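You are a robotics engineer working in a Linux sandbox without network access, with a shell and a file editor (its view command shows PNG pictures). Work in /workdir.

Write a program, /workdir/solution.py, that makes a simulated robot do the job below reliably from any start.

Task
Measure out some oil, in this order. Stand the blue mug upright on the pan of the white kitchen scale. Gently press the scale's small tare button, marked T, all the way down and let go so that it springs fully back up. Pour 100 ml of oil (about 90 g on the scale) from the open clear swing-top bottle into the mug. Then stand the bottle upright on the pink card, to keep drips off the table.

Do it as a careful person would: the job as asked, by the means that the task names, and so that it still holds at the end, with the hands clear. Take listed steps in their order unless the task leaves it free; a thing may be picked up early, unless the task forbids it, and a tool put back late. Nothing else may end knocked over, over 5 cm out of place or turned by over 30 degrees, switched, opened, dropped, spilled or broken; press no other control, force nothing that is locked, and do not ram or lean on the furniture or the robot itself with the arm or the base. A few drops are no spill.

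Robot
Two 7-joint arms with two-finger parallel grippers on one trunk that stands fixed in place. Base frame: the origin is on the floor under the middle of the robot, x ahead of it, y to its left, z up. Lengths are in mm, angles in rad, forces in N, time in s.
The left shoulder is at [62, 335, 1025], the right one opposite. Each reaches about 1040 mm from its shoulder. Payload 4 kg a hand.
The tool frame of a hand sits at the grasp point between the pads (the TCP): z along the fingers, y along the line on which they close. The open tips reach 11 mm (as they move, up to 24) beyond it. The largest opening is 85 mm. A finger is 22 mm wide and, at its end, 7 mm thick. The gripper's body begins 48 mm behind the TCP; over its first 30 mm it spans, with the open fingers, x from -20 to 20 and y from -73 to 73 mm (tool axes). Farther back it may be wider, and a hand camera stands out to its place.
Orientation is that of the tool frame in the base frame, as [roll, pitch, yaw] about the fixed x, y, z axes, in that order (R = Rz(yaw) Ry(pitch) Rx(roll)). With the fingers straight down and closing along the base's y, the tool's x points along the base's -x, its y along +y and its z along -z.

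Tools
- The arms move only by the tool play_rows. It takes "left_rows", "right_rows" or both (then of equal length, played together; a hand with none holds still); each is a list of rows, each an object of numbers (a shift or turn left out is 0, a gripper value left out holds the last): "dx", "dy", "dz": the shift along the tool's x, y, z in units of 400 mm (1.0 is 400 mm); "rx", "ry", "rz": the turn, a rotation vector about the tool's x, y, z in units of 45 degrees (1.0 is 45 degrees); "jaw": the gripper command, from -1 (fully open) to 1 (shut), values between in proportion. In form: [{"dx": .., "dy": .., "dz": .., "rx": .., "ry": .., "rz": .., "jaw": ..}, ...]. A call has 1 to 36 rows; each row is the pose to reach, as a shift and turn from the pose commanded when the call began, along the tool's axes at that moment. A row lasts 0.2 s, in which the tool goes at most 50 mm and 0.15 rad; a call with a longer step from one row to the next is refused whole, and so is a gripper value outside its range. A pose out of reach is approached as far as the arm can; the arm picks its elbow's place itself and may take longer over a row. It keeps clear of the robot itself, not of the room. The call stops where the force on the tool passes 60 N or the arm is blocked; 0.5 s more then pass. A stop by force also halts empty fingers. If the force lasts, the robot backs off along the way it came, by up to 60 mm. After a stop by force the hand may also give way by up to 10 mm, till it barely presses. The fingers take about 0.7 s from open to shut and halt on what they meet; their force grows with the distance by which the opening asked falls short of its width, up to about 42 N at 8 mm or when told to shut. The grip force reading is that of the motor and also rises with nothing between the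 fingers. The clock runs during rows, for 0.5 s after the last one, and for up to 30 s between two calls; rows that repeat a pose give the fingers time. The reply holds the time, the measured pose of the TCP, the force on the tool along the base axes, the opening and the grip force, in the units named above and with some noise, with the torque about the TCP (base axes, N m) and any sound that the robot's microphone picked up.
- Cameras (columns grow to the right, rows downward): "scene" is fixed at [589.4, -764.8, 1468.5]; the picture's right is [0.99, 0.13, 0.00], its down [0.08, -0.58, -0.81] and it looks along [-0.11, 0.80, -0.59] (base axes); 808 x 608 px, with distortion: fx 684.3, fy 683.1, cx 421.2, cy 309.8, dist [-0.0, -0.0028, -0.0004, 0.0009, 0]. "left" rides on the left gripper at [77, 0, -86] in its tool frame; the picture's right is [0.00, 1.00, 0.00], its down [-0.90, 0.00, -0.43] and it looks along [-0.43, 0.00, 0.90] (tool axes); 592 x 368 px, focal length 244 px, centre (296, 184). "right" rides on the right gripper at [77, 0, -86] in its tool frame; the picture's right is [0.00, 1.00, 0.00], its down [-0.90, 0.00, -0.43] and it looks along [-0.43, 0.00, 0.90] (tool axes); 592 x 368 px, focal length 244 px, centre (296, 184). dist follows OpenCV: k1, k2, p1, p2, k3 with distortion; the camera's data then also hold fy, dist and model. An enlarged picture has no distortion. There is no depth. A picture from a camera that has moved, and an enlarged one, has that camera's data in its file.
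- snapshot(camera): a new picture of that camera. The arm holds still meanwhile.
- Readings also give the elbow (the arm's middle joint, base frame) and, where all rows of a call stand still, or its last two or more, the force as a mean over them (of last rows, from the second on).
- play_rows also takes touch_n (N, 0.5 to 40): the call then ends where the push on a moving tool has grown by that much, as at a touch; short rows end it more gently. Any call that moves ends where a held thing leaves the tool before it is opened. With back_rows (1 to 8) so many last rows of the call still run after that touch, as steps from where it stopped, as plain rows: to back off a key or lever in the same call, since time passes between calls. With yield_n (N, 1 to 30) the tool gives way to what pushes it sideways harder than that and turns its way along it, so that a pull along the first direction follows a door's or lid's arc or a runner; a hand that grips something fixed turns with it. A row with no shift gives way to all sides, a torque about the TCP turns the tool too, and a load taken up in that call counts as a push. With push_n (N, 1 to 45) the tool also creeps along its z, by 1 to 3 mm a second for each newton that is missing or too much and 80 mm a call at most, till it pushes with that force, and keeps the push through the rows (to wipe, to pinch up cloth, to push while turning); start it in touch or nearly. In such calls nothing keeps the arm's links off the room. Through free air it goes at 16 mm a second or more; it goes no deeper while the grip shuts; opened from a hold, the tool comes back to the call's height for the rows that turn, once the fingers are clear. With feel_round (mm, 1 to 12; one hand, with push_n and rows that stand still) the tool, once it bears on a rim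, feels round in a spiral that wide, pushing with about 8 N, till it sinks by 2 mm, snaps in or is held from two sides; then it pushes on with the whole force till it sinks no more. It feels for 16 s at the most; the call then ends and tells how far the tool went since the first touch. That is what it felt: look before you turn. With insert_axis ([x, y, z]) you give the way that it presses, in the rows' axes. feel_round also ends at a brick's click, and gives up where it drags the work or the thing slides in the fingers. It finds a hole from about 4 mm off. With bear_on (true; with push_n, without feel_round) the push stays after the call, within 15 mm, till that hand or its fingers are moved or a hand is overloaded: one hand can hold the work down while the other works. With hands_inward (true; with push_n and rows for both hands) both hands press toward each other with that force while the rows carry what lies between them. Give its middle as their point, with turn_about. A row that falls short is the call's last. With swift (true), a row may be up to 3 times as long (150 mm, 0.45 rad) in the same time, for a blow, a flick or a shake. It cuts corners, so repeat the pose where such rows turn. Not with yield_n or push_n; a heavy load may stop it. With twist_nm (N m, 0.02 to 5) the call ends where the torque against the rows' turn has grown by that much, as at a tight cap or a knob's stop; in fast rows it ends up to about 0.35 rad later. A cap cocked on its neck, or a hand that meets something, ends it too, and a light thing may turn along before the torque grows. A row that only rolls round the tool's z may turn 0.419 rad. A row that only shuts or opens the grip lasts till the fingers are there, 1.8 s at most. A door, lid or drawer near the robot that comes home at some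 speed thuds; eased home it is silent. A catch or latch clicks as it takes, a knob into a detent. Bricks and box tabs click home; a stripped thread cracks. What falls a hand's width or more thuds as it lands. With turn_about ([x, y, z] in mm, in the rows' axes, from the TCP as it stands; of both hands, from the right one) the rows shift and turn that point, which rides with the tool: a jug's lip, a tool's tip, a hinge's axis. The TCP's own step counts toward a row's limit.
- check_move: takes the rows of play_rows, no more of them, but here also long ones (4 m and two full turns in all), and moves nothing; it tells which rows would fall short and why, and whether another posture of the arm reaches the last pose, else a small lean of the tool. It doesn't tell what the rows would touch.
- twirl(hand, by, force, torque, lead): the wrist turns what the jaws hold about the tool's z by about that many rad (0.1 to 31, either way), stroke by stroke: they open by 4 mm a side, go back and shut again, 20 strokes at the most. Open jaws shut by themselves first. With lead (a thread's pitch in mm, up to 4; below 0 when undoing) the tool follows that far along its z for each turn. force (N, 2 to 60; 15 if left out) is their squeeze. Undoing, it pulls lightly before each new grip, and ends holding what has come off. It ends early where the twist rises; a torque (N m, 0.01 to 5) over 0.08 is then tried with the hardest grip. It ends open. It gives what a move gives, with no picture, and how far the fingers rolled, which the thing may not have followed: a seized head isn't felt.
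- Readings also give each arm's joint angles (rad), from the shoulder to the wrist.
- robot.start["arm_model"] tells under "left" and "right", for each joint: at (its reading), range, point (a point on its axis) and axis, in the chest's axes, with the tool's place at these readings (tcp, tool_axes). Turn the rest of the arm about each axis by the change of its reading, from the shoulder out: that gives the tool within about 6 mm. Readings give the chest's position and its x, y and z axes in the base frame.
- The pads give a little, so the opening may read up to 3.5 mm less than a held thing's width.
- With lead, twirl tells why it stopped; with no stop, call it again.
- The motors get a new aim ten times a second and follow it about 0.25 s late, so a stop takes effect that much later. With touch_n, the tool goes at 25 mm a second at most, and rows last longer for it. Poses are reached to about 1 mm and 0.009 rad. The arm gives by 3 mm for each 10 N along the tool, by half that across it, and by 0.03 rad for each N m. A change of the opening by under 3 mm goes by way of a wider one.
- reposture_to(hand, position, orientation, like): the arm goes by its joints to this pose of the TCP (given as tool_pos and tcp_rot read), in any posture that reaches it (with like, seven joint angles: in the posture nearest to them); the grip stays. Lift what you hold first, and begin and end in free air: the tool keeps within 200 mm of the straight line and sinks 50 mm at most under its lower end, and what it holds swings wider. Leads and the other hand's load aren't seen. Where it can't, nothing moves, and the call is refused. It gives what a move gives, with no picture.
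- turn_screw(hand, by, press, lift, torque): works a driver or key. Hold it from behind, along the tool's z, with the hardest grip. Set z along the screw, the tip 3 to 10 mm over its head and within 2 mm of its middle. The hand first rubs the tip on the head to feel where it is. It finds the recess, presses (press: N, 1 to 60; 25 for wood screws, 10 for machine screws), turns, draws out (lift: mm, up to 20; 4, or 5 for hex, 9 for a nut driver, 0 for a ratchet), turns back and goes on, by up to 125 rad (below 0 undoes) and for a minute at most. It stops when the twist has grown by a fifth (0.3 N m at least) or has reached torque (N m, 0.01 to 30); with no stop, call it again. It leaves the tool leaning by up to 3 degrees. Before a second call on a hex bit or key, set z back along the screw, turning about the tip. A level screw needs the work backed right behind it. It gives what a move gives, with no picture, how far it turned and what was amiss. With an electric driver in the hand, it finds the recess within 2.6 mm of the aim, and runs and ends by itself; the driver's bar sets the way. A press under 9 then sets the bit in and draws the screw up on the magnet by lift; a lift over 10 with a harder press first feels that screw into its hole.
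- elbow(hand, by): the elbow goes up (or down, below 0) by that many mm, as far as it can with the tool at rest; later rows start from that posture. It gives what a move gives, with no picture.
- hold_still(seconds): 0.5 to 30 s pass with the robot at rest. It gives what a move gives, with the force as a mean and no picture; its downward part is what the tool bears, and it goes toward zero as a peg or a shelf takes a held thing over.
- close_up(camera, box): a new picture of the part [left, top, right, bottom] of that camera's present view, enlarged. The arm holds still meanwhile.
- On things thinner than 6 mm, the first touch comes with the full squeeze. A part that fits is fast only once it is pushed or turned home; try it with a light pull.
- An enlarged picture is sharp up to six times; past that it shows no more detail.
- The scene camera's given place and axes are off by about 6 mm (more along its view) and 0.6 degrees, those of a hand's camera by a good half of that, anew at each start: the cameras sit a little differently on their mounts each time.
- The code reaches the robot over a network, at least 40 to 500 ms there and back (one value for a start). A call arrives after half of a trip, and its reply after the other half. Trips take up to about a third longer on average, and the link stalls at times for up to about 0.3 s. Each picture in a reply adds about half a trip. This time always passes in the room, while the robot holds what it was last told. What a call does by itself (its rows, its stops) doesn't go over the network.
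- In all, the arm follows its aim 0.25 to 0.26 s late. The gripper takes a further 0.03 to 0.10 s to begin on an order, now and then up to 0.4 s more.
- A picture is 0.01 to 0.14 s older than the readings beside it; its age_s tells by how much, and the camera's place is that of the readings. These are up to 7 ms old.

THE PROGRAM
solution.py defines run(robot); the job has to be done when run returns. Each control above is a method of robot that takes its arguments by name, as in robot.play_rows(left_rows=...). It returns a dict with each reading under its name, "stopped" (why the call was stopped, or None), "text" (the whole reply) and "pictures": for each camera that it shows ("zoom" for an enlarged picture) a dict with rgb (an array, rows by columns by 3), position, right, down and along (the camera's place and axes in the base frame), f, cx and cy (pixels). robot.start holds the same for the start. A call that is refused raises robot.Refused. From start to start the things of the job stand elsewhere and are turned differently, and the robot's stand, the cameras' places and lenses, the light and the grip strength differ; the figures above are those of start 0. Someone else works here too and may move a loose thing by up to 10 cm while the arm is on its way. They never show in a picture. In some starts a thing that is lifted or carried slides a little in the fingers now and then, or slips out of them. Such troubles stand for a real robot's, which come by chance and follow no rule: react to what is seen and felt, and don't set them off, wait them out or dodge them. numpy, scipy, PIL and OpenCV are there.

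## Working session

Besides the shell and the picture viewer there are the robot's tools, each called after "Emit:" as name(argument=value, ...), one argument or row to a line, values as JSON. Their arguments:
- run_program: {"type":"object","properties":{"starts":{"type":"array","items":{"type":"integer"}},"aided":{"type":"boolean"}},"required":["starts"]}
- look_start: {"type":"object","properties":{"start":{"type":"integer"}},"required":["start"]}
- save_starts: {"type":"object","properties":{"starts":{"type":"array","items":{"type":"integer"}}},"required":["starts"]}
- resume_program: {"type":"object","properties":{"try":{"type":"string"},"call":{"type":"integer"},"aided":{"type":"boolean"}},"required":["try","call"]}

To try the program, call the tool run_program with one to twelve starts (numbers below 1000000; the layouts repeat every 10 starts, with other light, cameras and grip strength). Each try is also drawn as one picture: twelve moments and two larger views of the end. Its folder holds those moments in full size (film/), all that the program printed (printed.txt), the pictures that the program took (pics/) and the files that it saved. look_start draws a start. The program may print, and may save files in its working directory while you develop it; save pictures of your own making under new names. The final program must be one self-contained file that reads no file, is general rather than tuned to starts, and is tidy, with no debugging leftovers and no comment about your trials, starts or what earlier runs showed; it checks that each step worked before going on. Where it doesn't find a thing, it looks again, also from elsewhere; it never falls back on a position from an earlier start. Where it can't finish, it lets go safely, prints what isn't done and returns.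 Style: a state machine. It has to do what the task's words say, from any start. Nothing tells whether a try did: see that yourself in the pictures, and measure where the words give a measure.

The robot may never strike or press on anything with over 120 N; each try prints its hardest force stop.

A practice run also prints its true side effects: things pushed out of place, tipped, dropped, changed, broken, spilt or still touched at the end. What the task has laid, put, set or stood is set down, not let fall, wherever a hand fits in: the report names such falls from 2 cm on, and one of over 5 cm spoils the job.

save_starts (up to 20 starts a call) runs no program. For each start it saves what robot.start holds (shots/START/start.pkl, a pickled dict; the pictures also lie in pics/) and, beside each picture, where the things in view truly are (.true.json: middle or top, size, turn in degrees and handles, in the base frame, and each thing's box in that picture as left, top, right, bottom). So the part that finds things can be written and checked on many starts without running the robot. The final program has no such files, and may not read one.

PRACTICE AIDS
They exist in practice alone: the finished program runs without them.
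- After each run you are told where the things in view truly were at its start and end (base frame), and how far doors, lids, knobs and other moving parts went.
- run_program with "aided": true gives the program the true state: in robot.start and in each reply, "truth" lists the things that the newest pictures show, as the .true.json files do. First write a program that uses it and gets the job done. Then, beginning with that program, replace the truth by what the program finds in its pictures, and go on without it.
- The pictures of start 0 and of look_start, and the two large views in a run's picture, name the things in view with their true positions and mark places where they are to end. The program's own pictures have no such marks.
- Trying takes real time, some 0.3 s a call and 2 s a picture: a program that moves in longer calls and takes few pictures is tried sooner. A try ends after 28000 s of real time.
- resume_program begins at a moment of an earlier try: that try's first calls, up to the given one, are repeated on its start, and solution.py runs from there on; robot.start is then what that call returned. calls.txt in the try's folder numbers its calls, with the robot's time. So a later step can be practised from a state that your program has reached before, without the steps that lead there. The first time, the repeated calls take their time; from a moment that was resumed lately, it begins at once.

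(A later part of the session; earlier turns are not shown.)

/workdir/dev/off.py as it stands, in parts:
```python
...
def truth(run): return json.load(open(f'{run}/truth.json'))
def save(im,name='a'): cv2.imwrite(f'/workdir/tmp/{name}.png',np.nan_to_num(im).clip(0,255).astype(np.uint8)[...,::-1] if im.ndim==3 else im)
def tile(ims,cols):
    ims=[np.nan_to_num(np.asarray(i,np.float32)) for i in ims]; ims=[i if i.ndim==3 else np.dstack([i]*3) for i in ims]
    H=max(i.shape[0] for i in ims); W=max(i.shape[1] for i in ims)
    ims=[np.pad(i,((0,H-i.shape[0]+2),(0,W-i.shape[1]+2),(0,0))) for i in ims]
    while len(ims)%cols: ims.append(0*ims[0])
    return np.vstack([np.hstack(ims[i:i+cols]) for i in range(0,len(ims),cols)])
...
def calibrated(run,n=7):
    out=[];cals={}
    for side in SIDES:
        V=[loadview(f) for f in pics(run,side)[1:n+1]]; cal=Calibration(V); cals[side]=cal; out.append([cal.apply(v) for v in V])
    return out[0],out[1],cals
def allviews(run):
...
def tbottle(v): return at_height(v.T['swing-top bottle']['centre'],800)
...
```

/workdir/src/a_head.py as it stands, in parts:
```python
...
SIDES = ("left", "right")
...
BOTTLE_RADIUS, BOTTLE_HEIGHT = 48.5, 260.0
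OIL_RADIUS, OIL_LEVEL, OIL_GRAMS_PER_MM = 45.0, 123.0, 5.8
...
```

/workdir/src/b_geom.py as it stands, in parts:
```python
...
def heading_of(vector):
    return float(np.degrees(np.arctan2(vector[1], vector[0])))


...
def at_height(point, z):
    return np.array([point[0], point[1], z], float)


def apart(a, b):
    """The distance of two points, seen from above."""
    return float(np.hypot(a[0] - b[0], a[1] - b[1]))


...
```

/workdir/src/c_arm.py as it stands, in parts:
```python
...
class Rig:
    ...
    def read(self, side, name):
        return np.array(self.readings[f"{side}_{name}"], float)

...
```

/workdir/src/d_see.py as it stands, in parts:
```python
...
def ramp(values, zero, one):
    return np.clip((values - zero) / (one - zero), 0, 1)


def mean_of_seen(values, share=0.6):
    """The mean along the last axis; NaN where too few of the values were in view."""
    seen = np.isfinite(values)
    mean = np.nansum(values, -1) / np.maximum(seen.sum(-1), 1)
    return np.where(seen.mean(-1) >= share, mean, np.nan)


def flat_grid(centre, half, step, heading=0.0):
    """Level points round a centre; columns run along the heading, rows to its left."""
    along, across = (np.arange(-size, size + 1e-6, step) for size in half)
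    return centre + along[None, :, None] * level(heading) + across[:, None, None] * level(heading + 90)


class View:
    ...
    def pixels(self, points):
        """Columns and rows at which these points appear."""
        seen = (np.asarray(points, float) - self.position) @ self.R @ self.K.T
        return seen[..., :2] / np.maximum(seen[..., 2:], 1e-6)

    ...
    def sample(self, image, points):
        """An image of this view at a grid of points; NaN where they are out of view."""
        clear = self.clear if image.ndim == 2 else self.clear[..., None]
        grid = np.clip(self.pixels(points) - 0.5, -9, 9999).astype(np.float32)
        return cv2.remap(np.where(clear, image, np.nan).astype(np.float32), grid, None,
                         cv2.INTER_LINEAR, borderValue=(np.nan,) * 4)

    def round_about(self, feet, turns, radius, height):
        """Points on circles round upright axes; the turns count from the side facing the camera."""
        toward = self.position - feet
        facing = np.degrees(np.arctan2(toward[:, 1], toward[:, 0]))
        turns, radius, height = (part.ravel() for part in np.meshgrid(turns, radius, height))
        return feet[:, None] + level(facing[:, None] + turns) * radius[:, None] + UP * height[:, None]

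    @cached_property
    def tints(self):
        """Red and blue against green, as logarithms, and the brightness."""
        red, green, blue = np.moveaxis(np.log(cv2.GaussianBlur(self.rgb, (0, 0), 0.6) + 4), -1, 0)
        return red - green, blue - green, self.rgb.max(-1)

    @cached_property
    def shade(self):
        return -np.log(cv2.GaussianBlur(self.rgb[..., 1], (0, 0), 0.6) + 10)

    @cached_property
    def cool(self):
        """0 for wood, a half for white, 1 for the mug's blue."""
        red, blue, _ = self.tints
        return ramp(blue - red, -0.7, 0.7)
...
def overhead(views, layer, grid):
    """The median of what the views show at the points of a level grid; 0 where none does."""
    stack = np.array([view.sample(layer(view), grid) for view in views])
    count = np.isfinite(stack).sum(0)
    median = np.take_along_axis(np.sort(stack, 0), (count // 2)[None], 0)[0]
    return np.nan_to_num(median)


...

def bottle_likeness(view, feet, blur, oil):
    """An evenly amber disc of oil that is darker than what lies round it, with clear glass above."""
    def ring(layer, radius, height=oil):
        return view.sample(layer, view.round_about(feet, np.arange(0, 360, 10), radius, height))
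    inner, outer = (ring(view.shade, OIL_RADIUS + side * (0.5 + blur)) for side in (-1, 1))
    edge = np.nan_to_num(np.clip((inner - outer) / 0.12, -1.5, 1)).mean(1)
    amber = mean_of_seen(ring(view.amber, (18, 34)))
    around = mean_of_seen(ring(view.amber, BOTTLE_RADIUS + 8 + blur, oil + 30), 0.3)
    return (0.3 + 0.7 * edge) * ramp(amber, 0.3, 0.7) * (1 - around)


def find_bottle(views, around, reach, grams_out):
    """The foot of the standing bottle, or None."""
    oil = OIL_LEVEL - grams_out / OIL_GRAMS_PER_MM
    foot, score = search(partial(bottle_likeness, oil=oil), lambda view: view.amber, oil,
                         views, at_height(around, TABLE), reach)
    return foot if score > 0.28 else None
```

```bash
cd /workdir && cat > dev/sh.sh <<'E'
#!/bin/sh
# compact view of out.txt
for r in "$@"; do echo "== $r"; sed -E 's/ +t=[0-9.]+ tilt ([0-9.]+|None) reads /@\1:/; s/array//g; s/np\.(int|float)64//g; s/  +/ /g' runs/$r/out.txt | tr '\n' ' ' | sed -E 's/ @/@/g; s/(@[0-9.]+:0){3,}/@..0/g; s/\[([0-9]+)\.[0-9]\] /\n[\1] /g'; echo; done
E
chmod +x dev/sh.sh; dev/sh.sh 019_start43 019_start42 019_start45
```

```text
== 019_start43

[0] survey  cal [-0.4 -3.4 3.4] [0.9 1. 1.1]  cal [-2. 1.8 0.8] [1. 1. 1.1]  scale 14 (([-3., -2., 0.]), 0.0) true [600. 100. 818.]  mug 14 None 0.0 true [ 482. -202.2 800. ] 115.0  mug 14 (([-4.1, -1. , 0. ]), 2) 0.98 true [ 482. -202.2 800. ] 115.0  bottle 14 [-4.2 -1. 0. ] 0.47 true [ 934. -161. 800.] 0  card 14 [-2. 0. 0.] true [720. -70. 800.] 
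[40] take_mug  merits [-2.87, -2.87, -2.87, -2.87, -2.87, 1.0, -2.87, 1.0]  choose_mug_grasp [-88, (80)]  mug 1 (([-2.2, 1.4, 0. ]), -1) 1.0 true [ 482. -202.2 800. ] 115.0  mug 1 (([-1.5, 1.6, 0. ]), -1) 1.0 true [ 482. -202.2 800. ] 115.0 
[85] place_mug  scale 1 (([-4., 2., 0.]), 0.0) true [600. 100. 818.]  mug 1 (([2.9, 0.2, 0. ]), -1) 0.95 true [614.7 98.5 818. ] -77.0 
[114] tare@None:0 
[148] take_bottle  merits [0.86, 0.97, 0.62, 0.85, 0.34, 0.78, -0.47, 0.75]  choose_neck_grasp [10]  bottle 1 [-1.6 -1.7 0. ] 0.82 true [ 934. -161. 800.] 0  bottle 1 [ 0.4 -0.4 0. ] 0.83 true [ 934. -161. 800.] 0 
[171] bring_bottle  merits [1, 1, 1, 1, 1, 1, 1, 1]  choose_place [([785. , 29.5, 800. ]), 20] 
[192] take_bottle  merits [1.0, 1.0, 1.0, 1.0, 0.74, -2.87, 0.79, -2.87]  choose_neck_grasp [-60]  bottle 1 [ 0.4 -1.9 0. ] 0.8 true [793. 28. 800.] 0  bottle 1 [ 2. -2.3 0. ] 0.78 true [793. 28. 800.] 0 
[221] prop_bottle  mug 1 (([ 2.5, -1.8, 0. ]), -4) 0.97 true [614.7 98.5 818. ] -77.0 
[253] weigh@74.0:0 
[255] pour@..0@87.8:2@88.02:9@87.8:14@87.75:18@87.83:21@87.97:24@88.1:26@88.33:28@88.57:30@88.79:36@88.66:42@88.57:47@88.53:51@88.57:54@88.71:55@89.02:57@89.26:60@89.4:65@89.35:71@89.16:76@89.02:79@88.98:81@89.01:83@88.99:84@89.05:85@89.1:87@89.04:88@89.05:89@89.05:90@89.05:92@88.97:93@88.97:93@89.06:94 
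[315] weigh@82.06:92@82.06:92@82.06:92@82.06:92 
[318] right_bottle 
[346] place_bottle  card 1 [-2. -5. 0.] true [720. -70. 800.]  merits [0.9, 1.0, 0.61, 1.0, 0.47, 1.0, 0.54, -0.45]  choose_place [([718., -67., 800.]), -70]  card 1 [-2. -4. 0.] true [720. -70. 800.]  merits [1.0, 1.0, 0.59, 1.0, 0.33, 1.0, 0.3, -0.46]  choose_place [([718., -66., 800.]), -60]  bottle 1 [-6. 22.3 0. ] 0.54 true [718. -63. 800.] 0  card 1 None true [720. -70. 800.] 
[378] take_bottle  merits [1.0, 1.0, 0.77, 1.0, 0.62, 1.0, 0.29, -2.87]  choose_neck_grasp [-60]  bottle 1 [-7.7 32. 0. ] 0.55 true [718. -63. 800.] 0  bottle 1 [-9.7 32.4 0. ] 0.56 true [718. -63. 800.] 0 Trouble in take_bottle: the left hand closed on 0 mm, not 35 
[391] let_go 
[396] survey  scale 14 (([-2., -2., 0.]), 0.0) true [600. 100. 818.]  mug 14 (([-2.1, -3.6, 0. ]), -1) 0.63 true [614.7 98.5 818. ] -77.0  bottle 14 [-1.8 -5.2 0. ] 0.38 true [720. -72. 800.] 0  card 14 None true [720. -70. 800.] Done: 92 g of oil are in the mug, and the bottle stands on the card. 
== 019_start42

[0] survey  cal [ 4.6 -3. 7.2] [0.9 1. 1.1]  cal [-0.4 0.4 5.2] [1. 1. 1.1]  scale 14 (([ 1., -3., 0.]), 0.0) true [500. 100. 818.]  mug 14 None 0.0 true [ 441.3 -241.1 800. ] -85.0  mug 14 (([ 3.1, -2.6, 0. ]), -2) 0.98 true [ 441.3 -241.1 800. ] -85.0  bottle 14 [ 1.4 -3.1 0. ] 0.53 true [765. -92. 800.] 0  card 14 [ 1. -1. 0.] true [620. -70. 800.] 
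[47] take_mug  merits [1.0, 0.93, 1.0, 0.76, 1.0, -2.87, -2.87, -2.87]  choose_mug_grasp [-77, (0)]  mug 1 (([ 1.7, -2.1, 0. ]), -2) 1.0 true [ 441.3 -241.1 800. ] -85.0  mug 1 (([ 1.7, -1.2, 0. ]), -2) 1.0 true [ 441.3 -241.1 800. ] -85.0 
[93] place_mug  scale 1 (([ 1., -2., 0.]), 0.0) true [500. 100. 818.]  mug 1 (([0.8, 1.7, 0. ]), -1) 0.76 true [518.2 96.6 818. ] -8.0 
[123] tare@None:0 
[163] take_bottle  merits [0.95, 0.91, 0.95, 0.83, -2.87, 0.37, -2.87, -2.87]  choose_neck_grasp [-60]  bottle 1 [ 1. -2.9 0. ] 0.73 true [765. -92. 800.] 0  bottle 1 [ 0.5 -2.9 0. ] 0.73 true [765. -92. 800.] 0 
[193] prop_bottle  mug 1 (([ 0.8, -2.3, 0. ]), 2) 0.97 true [518.2 96.6 818. ] -8.0 
[236] weigh@74.0:0 
[240] pour@..0@85.4:2@85.7:7@85.85:23@85.4:34@85.23:41@85.26:44@85.51:46@85.81:48@86.1:53@86.24:59@86.31:64@86.45:67@86.68:74@86.61:82@86.34:87@86.18:91@86.06:93@86.04:95 
[304] weigh@79.04:91@79.04:91@79.04:91@79.04:91 
[308] right_bottle 
[340] place_bottle  card 1 [-0. -1. 0.] true [620. -70. 800.]  merits [0.56, 0.41, 0.48, 1.0, 0.2, 1.0, 0.21, 1.0]  choose_place [([620., -63., 800.]), -80]  card 1 [ 1. -1. 0.] true [620. -70. 800.]  merits [0.69, 1.0, 0.4, 1.0, 0.21, 1.0, 0.21, 1.0]  choose_place [([621., -63., 800.]), -70]  bottle 1 [-5. 41.1 0. ] 0.52 true [622. -69. 800.] 0  card 1 None true [620. -70. 800.] 
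[375] take_bottle  merits [0.82, 1.0, 0.25, 1.0, -2.87, 1.0, -2.87, 1.0]  choose_neck_grasp [-70]  bottle 1 [-15.8 42.6 0. ] 0.59 true [622. -69. 800.] 0  bottle 1 [-21.8 42.3 0. ] 0.53 true [622. -69. 800.] 0 Trouble in take_bottle: the left hand closed on 0 mm, not 35 
[391] let_go 
[396] survey  scale 14 (([ 2., -1., 0.]), 0.0) true [500. 100. 818.]  mug 14 (([ 1.8, -1. , 0. ]), -1) 0.71 true [518.2 96.6 818. ] -8.0  bottle 14 [ 36.3 -385.4 0. ] 0.46 true [622. -69. 800.] 0  card 14 None true [620. -70. 800.] 
[432] take_bottle  merits [0.25, -2.87, 0.43, -2.87, 0.56, -2.87, 0.51, -2.87]  choose_neck_grasp [40]  bottle 1 [ 40.2 -451.4 0. ] 0.52 true [622. -69. 800.] 0 
[457] take_bottle  merits [1.0, 0.68, 1.0, 0.06, 1.0, -2.87, 0.87, -2.87]  choose_neck_grasp [20]  bottle 1 [ 35.6 -447.1 0. ] 0.59 true [622. -69. 800.] 0  bottle 1 [ 33.8 -440.6 0. ] 0.5 true [622. -69. 800.] 0 Trouble in take_bottle: the right hand closed on 0 mm, not 35 
[470] let_go 
[475] survey  scale 14 (([ 1., -2., 0.]), 0.0) true [500. 100. 818.]  mug 14 (([ 1.3, -0.9, 0. ]), -1) 0.76 true [518.2 96.6 818. ] -8.0  bottle 14 [ 2.1 -1.2 0. ] 0.36 true [622. -69. 800.] 0  card 14 None true [620. -70. 800.] Done: 91 g of oil are in the mug, and the bottle stands on the card. 
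== 019_start45

[0] survey  cal [1. 1.8 7. ] [1. 1. 1.1]  cal [-3.2 2.4 -2.6] [1. 1. 1.1]  scale 14 (([-4., -1., 0.]), 0.0) true [550. 50. 818.]  mug 14 None 0.0 true [ 501.4 -304.2 800. ] 40.0  mug 14 (([-0.2, -0.1, 0. ]), 2) 0.93 true [ 501.4 -304.2 800. ] 40.0  bottle 14 [-3.4 2.1 0. ] 0.63 true [ 934. -217. 800.] 0  card 14 [-1. 0. 0.] true [ 670. -120. 800.] 
[37] take_mug  merits [-2.87, 1.0, -2.87, 1.0, -2.87, -2.87, -2.87, -2.87]  choose_mug_grasp [32, (0)]  mug 1 (([-0.9, 0.4, 0. ]), -1) 1.0 true [ 501.4 -304.2 800. ] 40.0  mug 1 (([-0.5, 0.1, 0. ]), -1) 1.0 true [ 501.4 -304.2 800. ] 40.0 
[83] place_mug  scale 1 (([-5., -0., 0.]), 0.0) true [550. 50. 818.]  mug 1 (([0. , 1.4, 0. ]), -2) 0.67 true [564.2 49.4 818. ] 8.0 
[109] tare@None:0 
[141] take_bottle  merits [0.24, 0.57, -0.02, 0.66, -0.4, 0.52, -0.79, 0.23]  choose_neck_grasp [0]  bottle 1 [ 0.6 -3.2 0. ] 0.77 true [ 934. -217. 800.] 0  bottle 1 [ 3.5 -1.4 0. ] 0.79 true [ 934. -217. 800.] 0 
[164] bring_bottle  merits [0.67, 0.93, 0.69, 1.0, 0.96, 1.0, 1.0, 0.91]  choose_place [([734., -20., 800.]), 0] 
[184] take_bottle  merits [1.0, 1.0, 0.85, 1.0, 0.67, 1.0, -2.87, -2.87]  choose_neck_grasp [-60]  bottle 1 [-3.7 -0.5 0. ] 0.77 true [743. -20. 800.] 0  bottle 1 [-1.7 0.4 0. ] 0.78 true [743. -20. 800.] 0 
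[213] prop_bottle  mug 1 (([-0.2, 1.4, 0. ]), 1) 0.92 true [564.2 49.4 818. ] 8.0 
[244] weigh@74.0:0 
[247] pour@..0@86.0:3@86.1:9@85.83:14@85.74:17@85.84:20@85.91:22@86.12:24@86.36:25@86.66:29@86.62:33@86.62:37@86.63:41@86.67:43@86.85:47@86.86:51@86.9:53@87.11:57@87.06:60@87.17:63@87.27:65@87.45:66@87.76:70@87.72:75@87.44:78@87.38:81@87.28:84@87.13:86@87.02:86@87.14:87@87.15:87@87.25:88@87.24:89@87.23:90@87.21:90@87.3:91@87.29:92@87.28:93@87.26:93@87.35:94 
[300] weigh@80.35:95@80.35:95@80.35:94@80.35:91 
[303] right_bottle 
[330] place_bottle  card 1 [-1. 0. 0.] true [ 670. -120. 800.]  merits [0.82, 0.76, 0.53, 1.0, 0.57, 1.0, 0.64, 1.0]  choose_place [([ 669., -112., 800.]), -80]  card 1 [-1. 0. 0.] true [ 670. -120. 800.]  merits [0.77, 1.0, 0.42, 1.0, 0.29, 1.0, 0.39, 1.0]  choose_place [([ 669., -112., 800.]), -70]  bottle 1 [ 1.3 40.9 0. ] 0.5 true [ 667. -114. 800.] 0  card 1 None true [ 670. -120. 800.] 
[360] take_bottle  merits [1.0, 1.0, 0.63, 1.0, 0.22, 1.0, -2.87, 1.0]  choose_neck_grasp [-60]  bottle 1 [-23.5 39.7 0. ] 0.57 true [ 667. -114. 800.] 0  bottle 1 [-20.1 53.2 0. ] 0.54 true [ 667. -114. 800.] 0 Trouble in take_bottle: the left hand closed on 0 mm, not 35 
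[372] let_go 
[377] survey  scale 14 (([-3., -1., 0.]), 0.0) true [550. 50. 818.]  mug 14 (([-2.7, 0.1, 0. ]), -2) 0.65 true [564.2 49.4 818. ] 8.0  bottle 14 [ 42.7 -388.7 0. ] 0.42 true [ 667. -114. 800.] 0  card 14 None true [ 670. -120. 800.] 
[404] take_bottle  merits [0.48, 0.32, 0.59, 0.1, 0.66, -2.87, 0.52, -2.87]  choose_neck_grasp [40]  bottle 1 [ 48. -458.5 0. ] 0.45 true [ 667. -114. 800.] 0 
[427] take_bottle  merits [1.0, 1.0, 1.0, 0.71, 1.0, 0.25, 0.69, 0.07]  choose_neck_grasp [20]  bottle 1 [ 20.5 -448.4 0. ] 0.58 true [ 667. -114. 800.] 0 
[430] take_bottle  merits [1.0, 1.0, 1.0, 0.48, 1.0, 0.01, 0.75, -2.87]  choose_neck_grasp [20]  bottle 1 [ 16.2 -446.4 0. ] 0.63 true [ 667. -114. 800.] 0  bottle 1 [ 15.7 -448. 0. ] 0.63 true [ 667. -114. 800.] 0 Trouble in take_bottle: the right hand closed on 0 mm, not 35 
[440] let_go 
[445] survey  scale 14 (([-3., -1., 0.]), 0.0) true [550. 50. 818.]  mug 14 (([-3.2, 2.1, 0. ]), -2) 0.72 true [564.2 49.4 818. ] 8.0  bottle 14 [-1.7 -0.6 0. ] 0.29 true [ 667. -114. 800.] 0  card 14 None true [ 670. -120. 800.] Done: 91 g of oil are in the mug, and the bottle stands on the card. 
```

```bash
cd /workdir && cat > dev/t23.py <<'E'
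exec(open('/workdir/dev/off.py').read())
ims=[]
for run in ('019_start43','019_start42','019_start45'):
    V=allviews('runs/'+run)
    I=[i for i,v in enumerate(V) if v.kind=='snapshot' and abs(v.tool.R[2,2])<0.1 and v.tool.R[2,0]>0.9]; print(run,[(i,V[i].side) for i in I])
    J=[i for i in I if i>60]
    for i in (J[0],J[1],J[-1]):
        v=V[i]; B=tbottle(v); im=v.rgb.copy()
        for p in v.pixels(v.round_about(B[None],np.arange(0,360,30),45,107)[0]): cv2.circle(im,p.astype(int).tolist(),1,(0,255,255),-1)
        ims.append(cv2.resize(im[100:,170:430],None,fx=1.6,fy=1.6))
save(tile(ims,3))
E
python dev/t23.py
```

```text
019_start43 [(20, 'right'), (21, 'right'), (22, 'left'), (23, 'left'), (88, 'left'), (90, 'left'), (91, 'left')]
019_start42 [(20, 'left'), (21, 'left'), (67, 'left'), (69, 'left'), (70, 'left'), (85, 'right'), (86, 'right'), (87, 'right')]
019_start45 [(20, 'right'), (21, 'right'), (22, 'left'), (23, 'left'), (91, 'left'), (93, 'left'), (94, 'left'), (109, 'right'), (110, 'right'), (111, 'right'), (112, 'right')]
```

View /workdir/tmp/a.png

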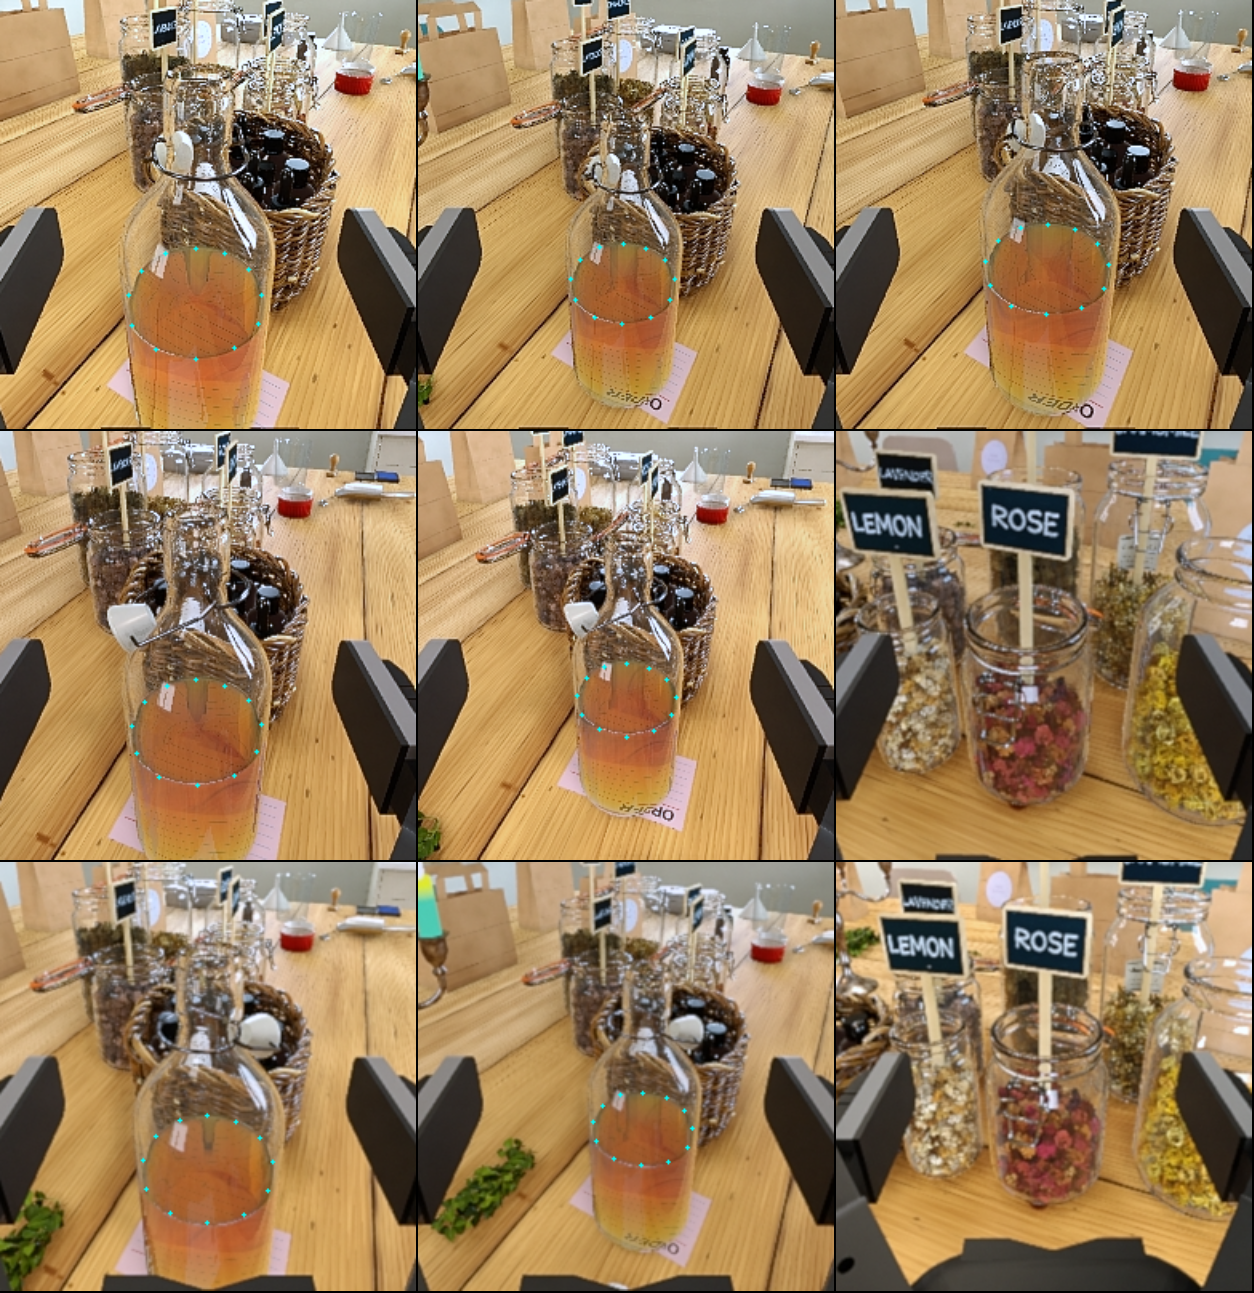

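```bash
cd /workdir && cat > dev/data.py <<'E'
exec(open('/workdir/dev/off.py').read())
def cases(runs):
    "(tag, views, true foot, grams) for surveys and close looks"
    for run in runs:
        if '013' in run:
            T=truth(run); L,R,_=calibrated(run); yield run[-2:]+'S',L+R,at_height(T['swing-top bottle']['centre'],800),0,at_height(T['kitchen scale pan']['top'],800)-[18,0,0]; continue
        V=allviews(run); zs=[i for i,v in enumerate(V) if v.kind=='close_up']; i=0
        last=max([z for z in zs if z-3 in zs] or [999])
        while i<len(V):
            v=V[i]; g=91 if i>last else 0
            if v.kind=='snapshot' and abs(v.position[2]-1344)<8 and i+13<len(V) and abs(V[i+13].position[2]-1344)<8:
                yield f'{run[-2:]}S{i}',V[i:i+14],tbottle(V[i+13]),g,at_height(V[i+13].T['kitchen scale pan']['top'],800)-[18,0,0]; i+=14; continue
            if v.kind=='snapshot' and abs(v.tool.R[2,2])<0.1 and v.tool.R[2,0]>0.9:
                yield f'{run[-2:]}c{i}',[v],tbottle(v),g,at_height(v.T['kitchen scale pan']['top'],800)-[18,0,0]
            i+=1
E
cat > dev/t24.py <<'E'
exec(open('/workdir/dev/data.py').read())
np.set_printoptions(precision=2)
def stats(V,P,oil):
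    out=[]
    for v in V:
        pts=v.round_about(P[None],np.arange(0,360,10),(12,24,36),oil)
        r,b,l=[v.sample(x,pts)[0] for x in v.tints]
        if np.isfinite(r).mean()<.7: continue
        rough=v.sample(np.abs(v.shade-cv2.GaussianBlur(v.shade,(0,0),2.0)),pts)[0]
        rr=r.reshape(3,36); dr=np.nanmedian(np.abs(rr-np.roll(rr,1,1)))
        out.append([np.nanmedian(r),np.nanmedian(b),np.nanmedian(l)/255,np.nanmedian(rough)*10,dr*10,np.nanmean(v.sample(v.amber,pts))])
    return np.array(out)
for tag,V,B,g,S in cases(['runs/019_start43','runs/019_start42','runs/019_start45','runs/013_start37','runs/013_start39']):
    if len(V)==1 and apart(V[0].tool.p,B)>200:
        print(tag,'JAR',stats(V,S+[150,-620,0],107)); continue
    s=stats(V,B,123-g/5.8); print(tag,s.min(0),s.max(0)) if len(V)>1 else print(tag,s)
    if len(V)>1:
        s=stats(V,S+[158,-556,0],107); print('    JAR',s.min(0),s.max(0))
E
python dev/t24.py
```

```text
43S0 [ 0.25 -0.75  0.58  0.24  0.15  0.34] [ 0.5  -0.26  0.71  0.55  0.23  0.79]
    JAR [ 0.5  -0.54  0.41  1.34  0.6   0.33] [ 0.64 -0.43  0.43  1.76  0.9   0.51]
43c20 [[ 0.5  -0.63  0.62  0.27  0.23  0.73]]
43c21 [[ 0.49 -0.63  0.61  0.25  0.24  0.71]]
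43c22 [[ 0.5  -0.5   0.58  0.23  0.24  0.8 ]]
43c23 [[ 0.5  -0.5   0.59  0.22  0.25  0.78]]
43S86 [ 0.2  -0.62  0.6   0.16  0.07  0.01] [ 0.47 -0.27  0.93  0.59  0.25  0.76]
    JAR [ 0.07 -0.56  0.42  1.01  0.13  0.  ] [ 0.57 -0.12  0.78  1.58  0.73  0.64]
42S0 [ 0.28 -0.53  0.54  0.19  0.17  0.5 ] [ 0.55 -0.17  0.73  0.68  0.3   0.92]
    JAR [ 0.43 -0.51  0.44  0.76  0.55  0.45] [ 0.57 -0.4   0.48  1.17  0.76  0.55]
42c20 [[ 0.53 -0.45  0.59  0.15  0.2   0.9 ]]
42c21 [[ 0.51 -0.46  0.57  0.15  0.18  0.86]]
42S65 [ 0.21 -0.6   0.59  0.15  0.07  0.06] [ 0.53 -0.23  0.87  0.4   0.22  0.85]
    JAR [ 0.12 -0.45  0.46  0.82  0.11  0.01] [ 0.53 -0.1   0.82  0.98  0.58  0.57]
42S79 [ 0.35 -0.7   0.56  0.15  0.11  0.48] [ 0.58 -0.45  0.72  0.51  0.27  0.93]
    JAR [ 0.22 -0.46  0.46  0.74  0.37  0.13] [ 0.55 -0.35  0.57  1.13  0.67  0.68]
45S0 [ 0.41 -0.66  0.59  0.17  0.17  0.5 ] [ 0.53 -0.41  0.65  0.38  0.25  0.84]
    JAR [ 0.35 -0.53  0.47  0.52  0.31  0.27] [ 0.53 -0.37  0.55  1.17  0.59  0.64]
45c20 [[ 0.49 -0.56  0.59  0.2   0.19  0.77]]
45c21 [[ 0.47 -0.57  0.61  0.18  0.24  0.73]]
45c22 [[ 0.47 -0.49  0.6   0.2   0.2   0.76]]
45c23 [[ 0.46 -0.49  0.62  0.19  0.21  0.75]]
45S89 [ 0.21 -0.66  0.59  0.11  0.05  0.07] [ 0.48 -0.24  0.9   0.36  0.23  0.74]
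    JAR [ 0.09 -0.57  0.46  0.54  0.09  0.  ] [ 0.52 -0.09  0.79  0.97  0.54  0.51]
45S103 [ 0.29 -0.64  0.63  0.1   0.14  0.42] [ 0.49 -0.3   0.82  0.51  0.35  0.8 ]
    JAR [ 0.21 -0.43  0.47  0.68  0.41  0.1 ] [ 0.55 -0.35  0.61  1.22  0.66  0.68]
37S [ 0.25 -0.49  0.54  0.24  0.18  0.35] [ 0.5  -0.22  0.7   0.7   0.31  0.79]
    JAR [ 0.22 -0.45  0.45  0.66  0.21  0.12] [ 0.57 -0.31  0.7   1.61  0.82  0.48]
39S [ 0.25 -0.54  0.53  0.19  0.14  0.36] [ 0.55 -0.13  0.71  0.7   0.31  0.88]
    JAR [ 0.29 -0.5   0.42  0.8   0.31  0.21] [ 0.59 -0.39  0.63  1.92  0.94  0.53]
```

```bash
cd /workdir && python - <<'E'
def sub(f,*pairs):
    s=open(f).read()
    for a,b in pairs:
        assert s.count(a)==1,(a,s.count(a)); s=s.replace(a,b)
    open(f,'w').write(s)
sub('dev/data.py',("and i+13<len(V) and abs(V[i+13].position[2]-1344)<8:","and i+13<len(V) and [w.side for w in V[i:i+14]]==list(SIDES)*7:"))
s=open('src/d_see.py').read()
a=s.index('def bottle_likeness'); b=s.index('def find_bottle')
s=s[:a]+'''def bottle_likeness(view, feet, blur, oil):
    """An evenly amber disc of oil, darker than the oil before it and unlike what is behind it."""
    turns = np.arange(-180, 180, 10)

    def ring(layer, radius, height=oil):
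        return view.sample(layer, view.round_about(feet, turns, radius, height))
    inner, outer = (ring(view.shade, OIL_RADIUS + side * (0.5 + blur)) for side in (-1, 1))
    step = np.where(np.abs(turns) > 90, np.abs(inner - outer), inner - outer)
    edge = np.nan_to_num(np.clip(step / 0.12, -1.5, 1)).mean(1)
    amber = ramp(mean_of_seen(ring(view.amber, (18, 34))), 0.3, 0.7)
    even = ramp(mean_of_seen(ramp(np.abs(np.diff(ring(view.tints[0], 30))), 0.07, 0.025)), 0.35, 0.65)
    around = mean_of_seen(ring(view.amber, BOTTLE_RADIUS + 8 + blur, oil + 30), 0.3)
    return (0.3 + 0.7 * edge) * amber * even * (1 - around)


'''+s[b:]
open('src/d_see.py','w').write(s)
E
cat > dev/t25.py <<'E'
exec(open('/workdir/dev/data.py').read())
_s=search; SC=[0]
def search(*a):
    r=_s(*a); SC[0]=r[1]; return r
mid=np.array([700,-50,800.]); reach=(450,560)
for tag,V,B,g,S in cases(sys.argv[1:]):
    if len(V)==1 and apart(V[0].tool.p,B)>200:
        b=find_bottle(V,S+[150,-600,0],(130,130),g); print(tag,'JAR',round(SC[0],2)); continue
    if len(V)==1:
        b=find_bottle(V,B+[11,7,0],(130,130),g); print(tag,g,None if b is None else (V[0].tool.R.T@(b-B))[1:],round(SC[0],2),flush=True); continue
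    t=time.time(); b=find_bottle(V,mid,reach,g); s=SC[0]; t=time.time()-t; j=[]
    for gg in (0,91): find_bottle(V,S+[150,-600,0],(130,130),gg); j.append(round(float(SC[0]),2))
    print(tag,g,None if b is None else (b-B)[:2],round(s,2),'jar',j,round(t,1),flush=True)
E
timeout 550 python dev/t25.py runs/019_start43 runs/019_start42 runs/019_start45 runs/013_start37 runs/013_start39 runs/013_start30 runs/013_start31 runs/015_start40
```

```text
43S0 0 [-4.2 -0.2] 0.55 jar [0.07, 0.08] 0.9
43c20 0 [ 0.1 -2.3] 0.82
43c21 0 [-0.2  0.2] 0.82
43c22 0 [0.6 1.9] 0.73
43c23 0 [ -0.2 -23.6] 0.59
43c88 91 [2.3 0. ] 0.72
43c90 91 [ 1.8 -0.5] 0.74
43c91 91 [ 2.2 -0.2] 0.76
43S92 91 [-1.8 -1.3] 0.5 jar [0.11, 0.1] 1.0
42S0 0 [-0.9 -0.8] 0.61 jar [0.17, 0.18] 1.0
42c20 0 [-1.5 -0.3] 0.73
42c21 0 [ 0.6 -0.6] 0.75
42c67 91 [0.5 1.9] 0.68
42c69 91 [ -9.7 -50.1] 0.67
42c70 91 [0.6 3.4] 0.74
42S71 91 [-0.2 -2. ] 0.53 jar [0.21, 0.23] 0.8
42c85 JAR 0.36
42c86 JAR 0.55
42c87 JAR 0.5
42S88 91 [-1.  -2.8] 0.48 jar [0.1, 0.1] 0.6
45S0 0 [-2.7  2.1] 0.65 jar [0.19, 0.19] 0.6
45c20 0 [ 2.1 -0.3] 0.78
45c21 0 [2.2 3.3] 0.79
45c22 0 [-1.6 -3.8] 0.7
45c23 0 [ 0.8 -2.1] 0.77
45c91 91 [ 0.7 -0.3] 0.76
45c93 91 [ 1.  -0.3] 0.7
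45c94 91 [ 0.9 -1.4] 0.61
45S95 91 [-4.  -2.1] 0.43 jar [0.21, 0.24] 0.8
45c109 JAR 0.26
45c110 JAR 0.52
45c111 JAR 0.41
45c112 JAR 0.52
45S113 91 [-3.2 -1.3] 0.41 jar [0.13, 0.17] 0.9
37S 0 [-4.2 -2.4] 0.51 jar [0.04, 0.04] 0.6
39S 0 [0.7 4.7] 0.51 jar [0.05, 0.09] 0.6
30S 0 [0.2 0.1] 0.43 jar [0.03, 0.03] 0.6
31S 0 [ 0.2 -0.1] 0.49 jar [0.03, 0.04] 0.8
40S0 0 [-0.6 -3.8] 0.55 jar [0.1, 0.12] 0.7
40c20 0 [1.2 1.4] 0.81
40c21 0 [0.8 0.8] 0.8
40S22 0 [-3.6 -2. ] 0.69 jar [0.16, 0.16] 0.6
40c36 0 [2.7 0.6] 0.8
40c37 0 [ 2.8 -0.5] 0.78
40c91 91 [2.4 2.2] 0.74
```

```bash
cd /workdir && cat > dev/t26.py <<'E'
exec(open('/workdir/dev/data.py').read())
ims=[]
for tag,V,B,g,S in cases(['runs/019_start43','runs/019_start42']):
    if tag in('43c23','42c69','42c86'):
        v=V[0]; oil=123-g/5.8; C=B if tag!='42c86' else S+[150,-600,0]
        b=find_bottle(V,C+[11,7,0],(130,130),g)
        G=flat_grid(C,(70,70),1.0,heading_of(v.tool.R[:,2])); im=v.rgb.copy()
        for P,c in ((B,(0,255,255)),(b,(255,0,255))):
            for p in v.pixels(v.round_about(P[None],np.arange(0,360,30),45,oil)[0]): cv2.circle(im,p.clip(-9,999).astype(int).tolist(),1,c,-1)
        ims.append(cv2.resize(im[150:,190:410],None,fx=1.7,fy=1.7))
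        ims.append(cv2.resize(v.amber[150:,190:410]*255,None,fx=1.7,fy=1.7))
        for blur in (1.1,2.5):
            sc=np.nan_to_num(bottle_likeness(v,G.reshape(-1,3),blur,oil)).reshape(G.shape[:2]); print(tag,blur,sc.max(),np.unravel_index(sc.argmax(),sc.shape),sc[64:77,64:77].max())
            ims.append(cv2.resize(sc*300,None,fx=2.6,fy=2.6))
save(tile(ims,4))
E
python dev/t26.py
```

```text
43c23 1.1 0.6102194301026934 (np.int64(70), np.int64(71)) 0.6102194301026934
43c23 2.5 0.6807535660482635 (np.int64(72), np.int64(71)) 0.6807535660482635
42c69 1.1 0.6746208593581713 (np.int64(69), np.int64(74)) 0.6746208593581713
42c69 2.5 0.7117690862148027 (np.int64(79), np.int64(21)) 0.6778288548320085
42c86 1.1 0.4800735146117043 (np.int64(57), np.int64(41)) 0.24917364855661903
42c86 2.5 0.5077886712079567 (np.int64(57), np.int64(41)) 0.2634275302319817
```

View /workdir/tmp/a.png

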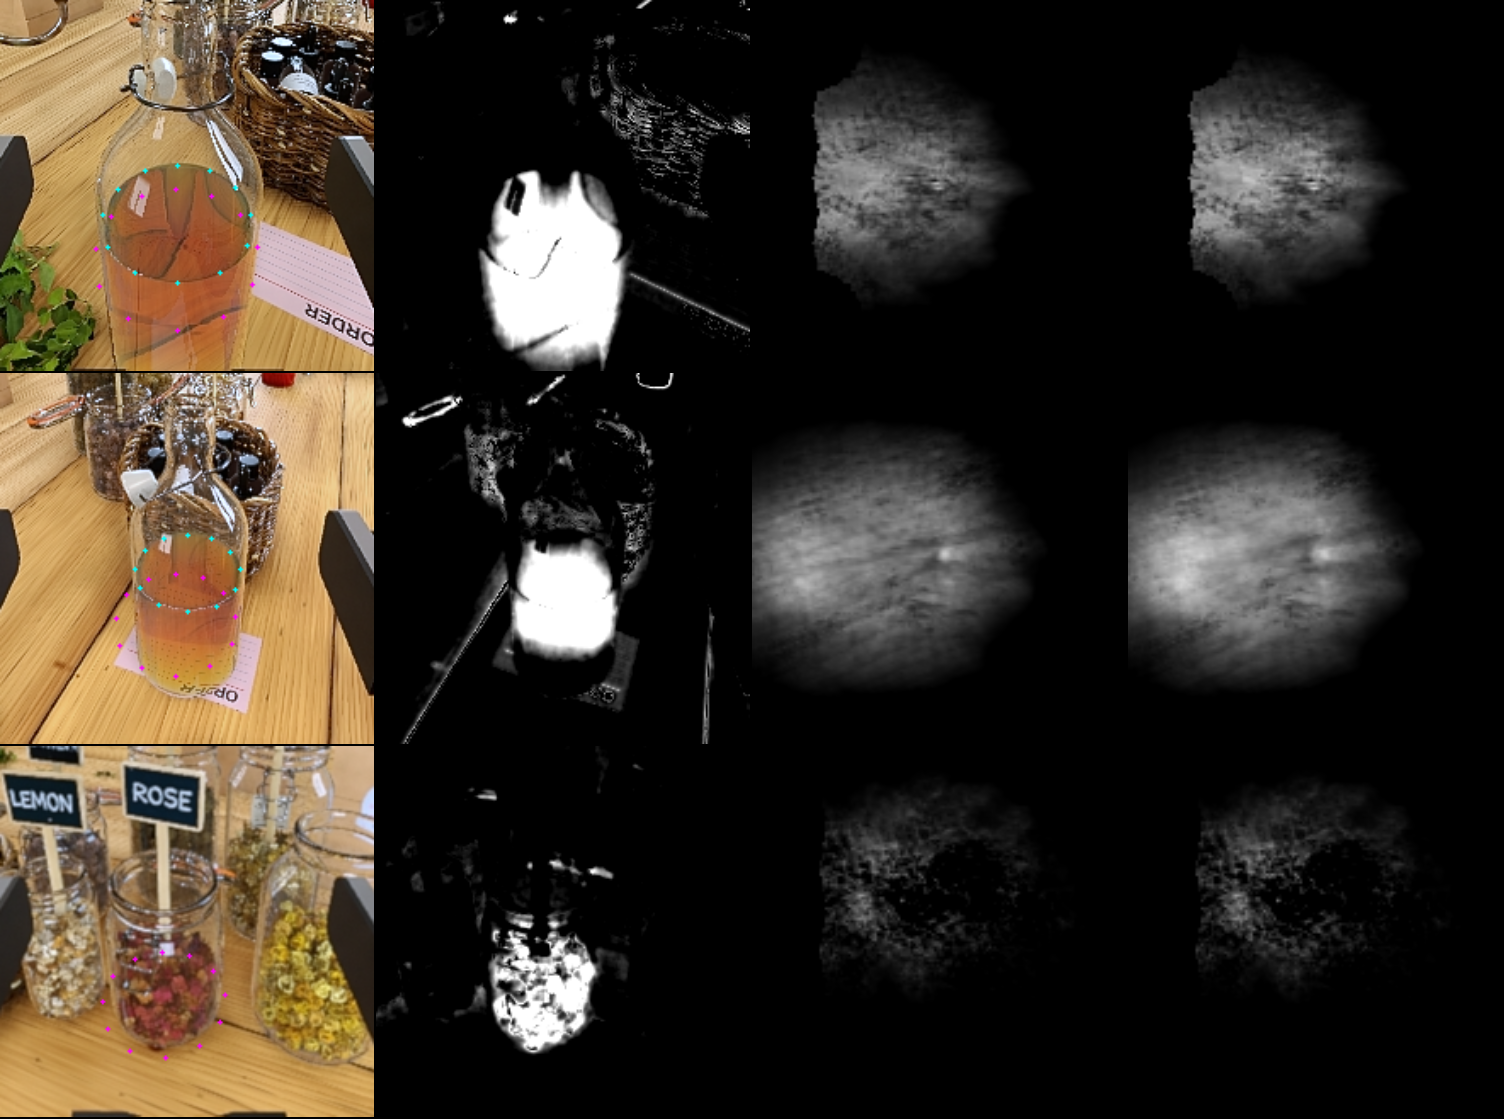

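```bash
cd /workdir && python - <<'E'
s=open('src/d_see.py').read()
a=s.index('def bottle_likeness'); b=s.index('def find_bottle')
s=s[:a]+'''def bottle_likeness(view, feet, blur, oil):
    """An evenly amber disc of oil, darker than the oil before it, with no amber behind it."""
    turns = np.arange(-180, 180, 10)

    def ring(layer, radius):
        return view.sample(layer, view.round_about(feet, turns, radius, oil))
    inner, outer = (ring(view.shade, OIL_RADIUS + side * (1 + blur)) for side in (-1, 1))
    step = np.where(np.abs(turns) > 90, np.abs(inner - outer), inner - outer)
    edge = np.nan_to_num(np.clip(step / 0.12, -1.5, 1)).mean(1)
    amber = ramp(mean_of_seen(ring(view.amber, (18, 34))), 0.3, 0.7)
    even = ramp(mean_of_seen(ramp(np.abs(np.diff(ring(view.tints[0], 30))), 0.07, 0.025)), 0.35, 0.65)
    behind = mean_of_seen(ring(view.amber, OIL_RADIUS + 3 + blur)[:, np.abs(turns) > 130], 0.3)
    return (0.3 + 0.7 * edge) * amber * even * ramp(behind, 0.8, 0.15)


'''+s[b:]
open('src/d_see.py','w').write(s)
E
timeout 550 python dev/t25.py runs/019_start43 runs/019_start42 runs/019_start45 runs/013_start3? runs/015_start40 runs/015_start46 | tr '\n' ';' | sed 's/  */ /g'
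```

```text
43S0 0 [-4.2 -0.2] 0.71 jar [0.05, 0.06] 1.0;43c20 0 [ 2.1 -0.7] 1.0;43c21 0 [-0.5 0. ] 1.0;43c22 0 [ 0.1 -2.3] 0.93;43c23 0 [-0.3 0.7] 0.84;43c88 91 [2.1 1. ] 0.9;43c90 91 [1.6 1.6] 0.9;43c91 91 [ 2. -0.1] 0.92;43S92 91 [-1.8 -1.3] 0.64 jar [0.11, 0.1] 0.8;42S0 0 [-0.9 -0.8] 0.79 jar [0.16, 0.14] 0.7;42c20 0 [-1.6 -0.5] 0.99;42c21 0 [-0.3 0.7] 0.98;42c67 91 [0.5 2.6] 0.93;42c69 91 [1.6 4.8] 0.94;42c70 91 [0.7 3.8] 0.94;42S71 91 [-0.2 -2. ] 0.8 jar [0.16, 0.17] 0.7;42c85 JAR 0.3;42c86 JAR 0.38;42c87 JAR 0.45;42S88 91 [-1. -2.] 0.63 jar [0.11, 0.1] 0.6;45S0 0 [-3.4 3.7] 0.85 jar [0.19, 0.19] 0.9;45c20 0 [3.4 3.3] 1.0;45c21 0 [2.6 1.4] 1.0;45c22 0 [ 2.1 -0.4] 0.94;45c23 0 [ 0.8 -2.1] 0.99;45c91 91 [0.8 0.5] 0.96;45c93 91 [ 1. -0.3] 0.9;45c94 91 [ 0.9 -1.1] 0.81;45S95 91 [-4.8 -2.1] 0.57 jar [0.14, 0.14] 0.7;45c109 JAR 0.2;45c110 JAR 0.33;45c111 JAR 0.45;45c112 JAR 0.32;45S113 91 [-3.2 -1.3] 0.49 jar [0.15, 0.18] 0.6;30S 0 [-0.6 0.9] 0.58 jar [0.02, 0.03] 0.7;31S 0 [-0.6 -0.1] 0.71 jar [0.04, 0.05] 0.6;33S 0 [-3.4 -0.2] 0.8 jar [0.01, 0.01] 0.5;34S 0 [-0.8 -1. ] 0.74 jar [0.03, 0.09] 0.6;35S 0 [1.2 0.6] 0.86 jar [0.09, 0.12] 0.8;36S 0 [ 4. -1.9] 0.79 jar [0.04, 0.03] 0.6;37S 0 [-3.4 -0.1] 0.65 jar [0.04, 0.03] 0.6;39S 0 [0.7 4.7] 0.68 jar [0.06, 0.06] 0.6;40S0 0 [-1.3 -3.8] 0.73 jar [0.11, 0.09] 0.7;40c20 0 [2.6 2.6] 1.0;40c21 0 [1.2 1.2] 0.98;40S22 0 [-6.7 -4.3] 0.89 jar [0.15, 0.19] 0.7;40c36 0 [2.9 0.5] 1.0;40c37 0 [2.8 2.8] 0.98;40c91 91 [2.3 3.2] 0.9;46S0 0 [ 4. -3.4] 0.84 jar [0.09, 0.1] 0.7;46c20 0 [2.5 1.7] 1.0;46c21 0 [2.2 1.5] 1.0;46c22 0 [3.4 6.2] 0.97;46c23 0 [3.5 6.6] 0.93;46S25 0 [-0.8 -1.2] 0.92 jar [0.08, 0.11] 0.9;46c39 0 [3.1 6.8] 0.99;46c40 0 [1. 4.7] 0.98;46S41 0 [-4.2 -0.7] 0.76 jar [0.06, 0.07] 0.6;46c55 0 [1.7 5. ] 0.94;46c56 0 [3.6 7.6]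 0.92;46S58 0 [-2.4 -1.4] 0.83 jar [0.07, 0.09] 0.6;46c72 0 [1.8 5.5] 0.95;46c73 0 [1. 5.3] 1.0;46S75 0 [ 0.2 -1. ] 0.92 jar [0.13, 0.15] 1.9;46c89 0 [1.5 5.3] 1.0;46c90 0 [0.4 4.4] 0.91;46c141 91 [ 7.3 -1.8] 0.78;
```

```bash
cd /workdir && python - <<'E'
s=open('src/d_see.py').read()
s=s.replace("return foot if score > 0.28 else None","return foot if score > (0.55 if len(views) == 1 else 0.35) else None")
s=s.replace('''    @cached_property
    def amber(self):''','''    @cached_property
    def green(self):
        red, blue, _ = self.tints
        return ramp(red, 0.05, -0.1) * ramp(blue, -0.15, -0.35)

    @cached_property
    def amber(self):''')
open('src/d_see.py','w').write(s)
E
cat > dev/t27.py <<'E'
exec(open('/workdir/dev/data.py').read())
import re
ims=[]
for tag,V,B,g,S in cases(['runs/019_start45']):
    if len(V)>1:
        G=flat_grid(S+[150,-50,15],(330,330),1.2)
        im=np.dstack([overhead(V,lambda v:v.rgb[...,k],G) for k in range(3)]); gr=overhead(V,lambda v:v.green,G)
        if tag.endswith('S0'):
            im2=im.copy(); im2[gr>0.5]=(0,255,0)
            for l in open('runs/019_start45/trace.txt'):
                m=re.match(r'([\d.]+) play_rows (\w+) p\[ *([-\d.]+) +([-\d.]+) +([-\d.]+)',l)
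                if m and 'w3' in l and 160<float(m[1])<360 and '|' not in l:
                    print(l[:70],l[-16:-1]); cv2.circle(im2,((np.array([float(m[3]),float(m[4])])-G[0,0,:2])/1.2).astype(int).tolist(),40,(255,0,0) if m[2]=='left' else (0,0,255),1)
            ims+=[im[::-1],im2[::-1]]
        else: ims.append(im[::-1])
save(tile(ims,2))
E
python dev/t27.py
```

```text
160.3 play_rows right p[ 936.6 -218.1 1041.2] F[-0.2  1.1 -0. ] M[0.02  0.3]  B800.0,0
162.7 play_rows right p[ 938.2 -218.4 1041.1] F[-0.5  0.9 -8.8] M[0.1,  0.3]  B800.0,0
172.4 play_rows right p[ 733.7  -20.5 1069.1] F[  0.2  -0.  -12.5] M[0  0.5]  B822.0,3
177.2 play_rows right p[ 734.4  -20.3 1045.8] F[ 0.1  0.2 -9.2] M[0.04  0.5]  B799.0,3
178.2 play_rows right p[ 734.8  -20.2 1045.7] F[ 1.4 -0.7 -2.8] M[-0.0  0.5]  B799.0,3
208.6 play_rows left p[ 741.8  -19.  1041. ] F[1.2 0.6 0.2] M[0.02, -0  2.5]  B800.0,0
212.1 play_rows left p[ 741.6  -18.8 1068.1] F[ -0.    0.1 -12.5] M[0.  2.5]  B823.0,0
222.2 play_rows left p[ 507.5  264.5 1067.8] F[  0.    0.7 -12.5] M[0.  2.4]  B819.0,0
223.8 play_rows left p[ 506.6  263.9 1075.2] F[ -0.1  -0.2 -12.3] M[0.  2.3]  B827.0,0
338.3 play_rows left p[ 757.    55.4 1069.4] F[ -0.1  -0.4 -10.2] M[-0  2. ]  B818.0,1
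344.8 play_rows left p[ 669.4 -112.5 1070. ] F[ -0.1   0.1 -11.6] M[0.  2.4]  B811.0,1
348.2 play_rows left p[ 669.2 -111.  1058.7] F[ -0.9   0.2 -10. ] M[0.  2.4]  B800.0,1
349.2 play_rows left p[ 668.  -112.  1058.4] F[-0.9 -0.3 -2. ] M[0.18,  2.4]  B800.0,1
```

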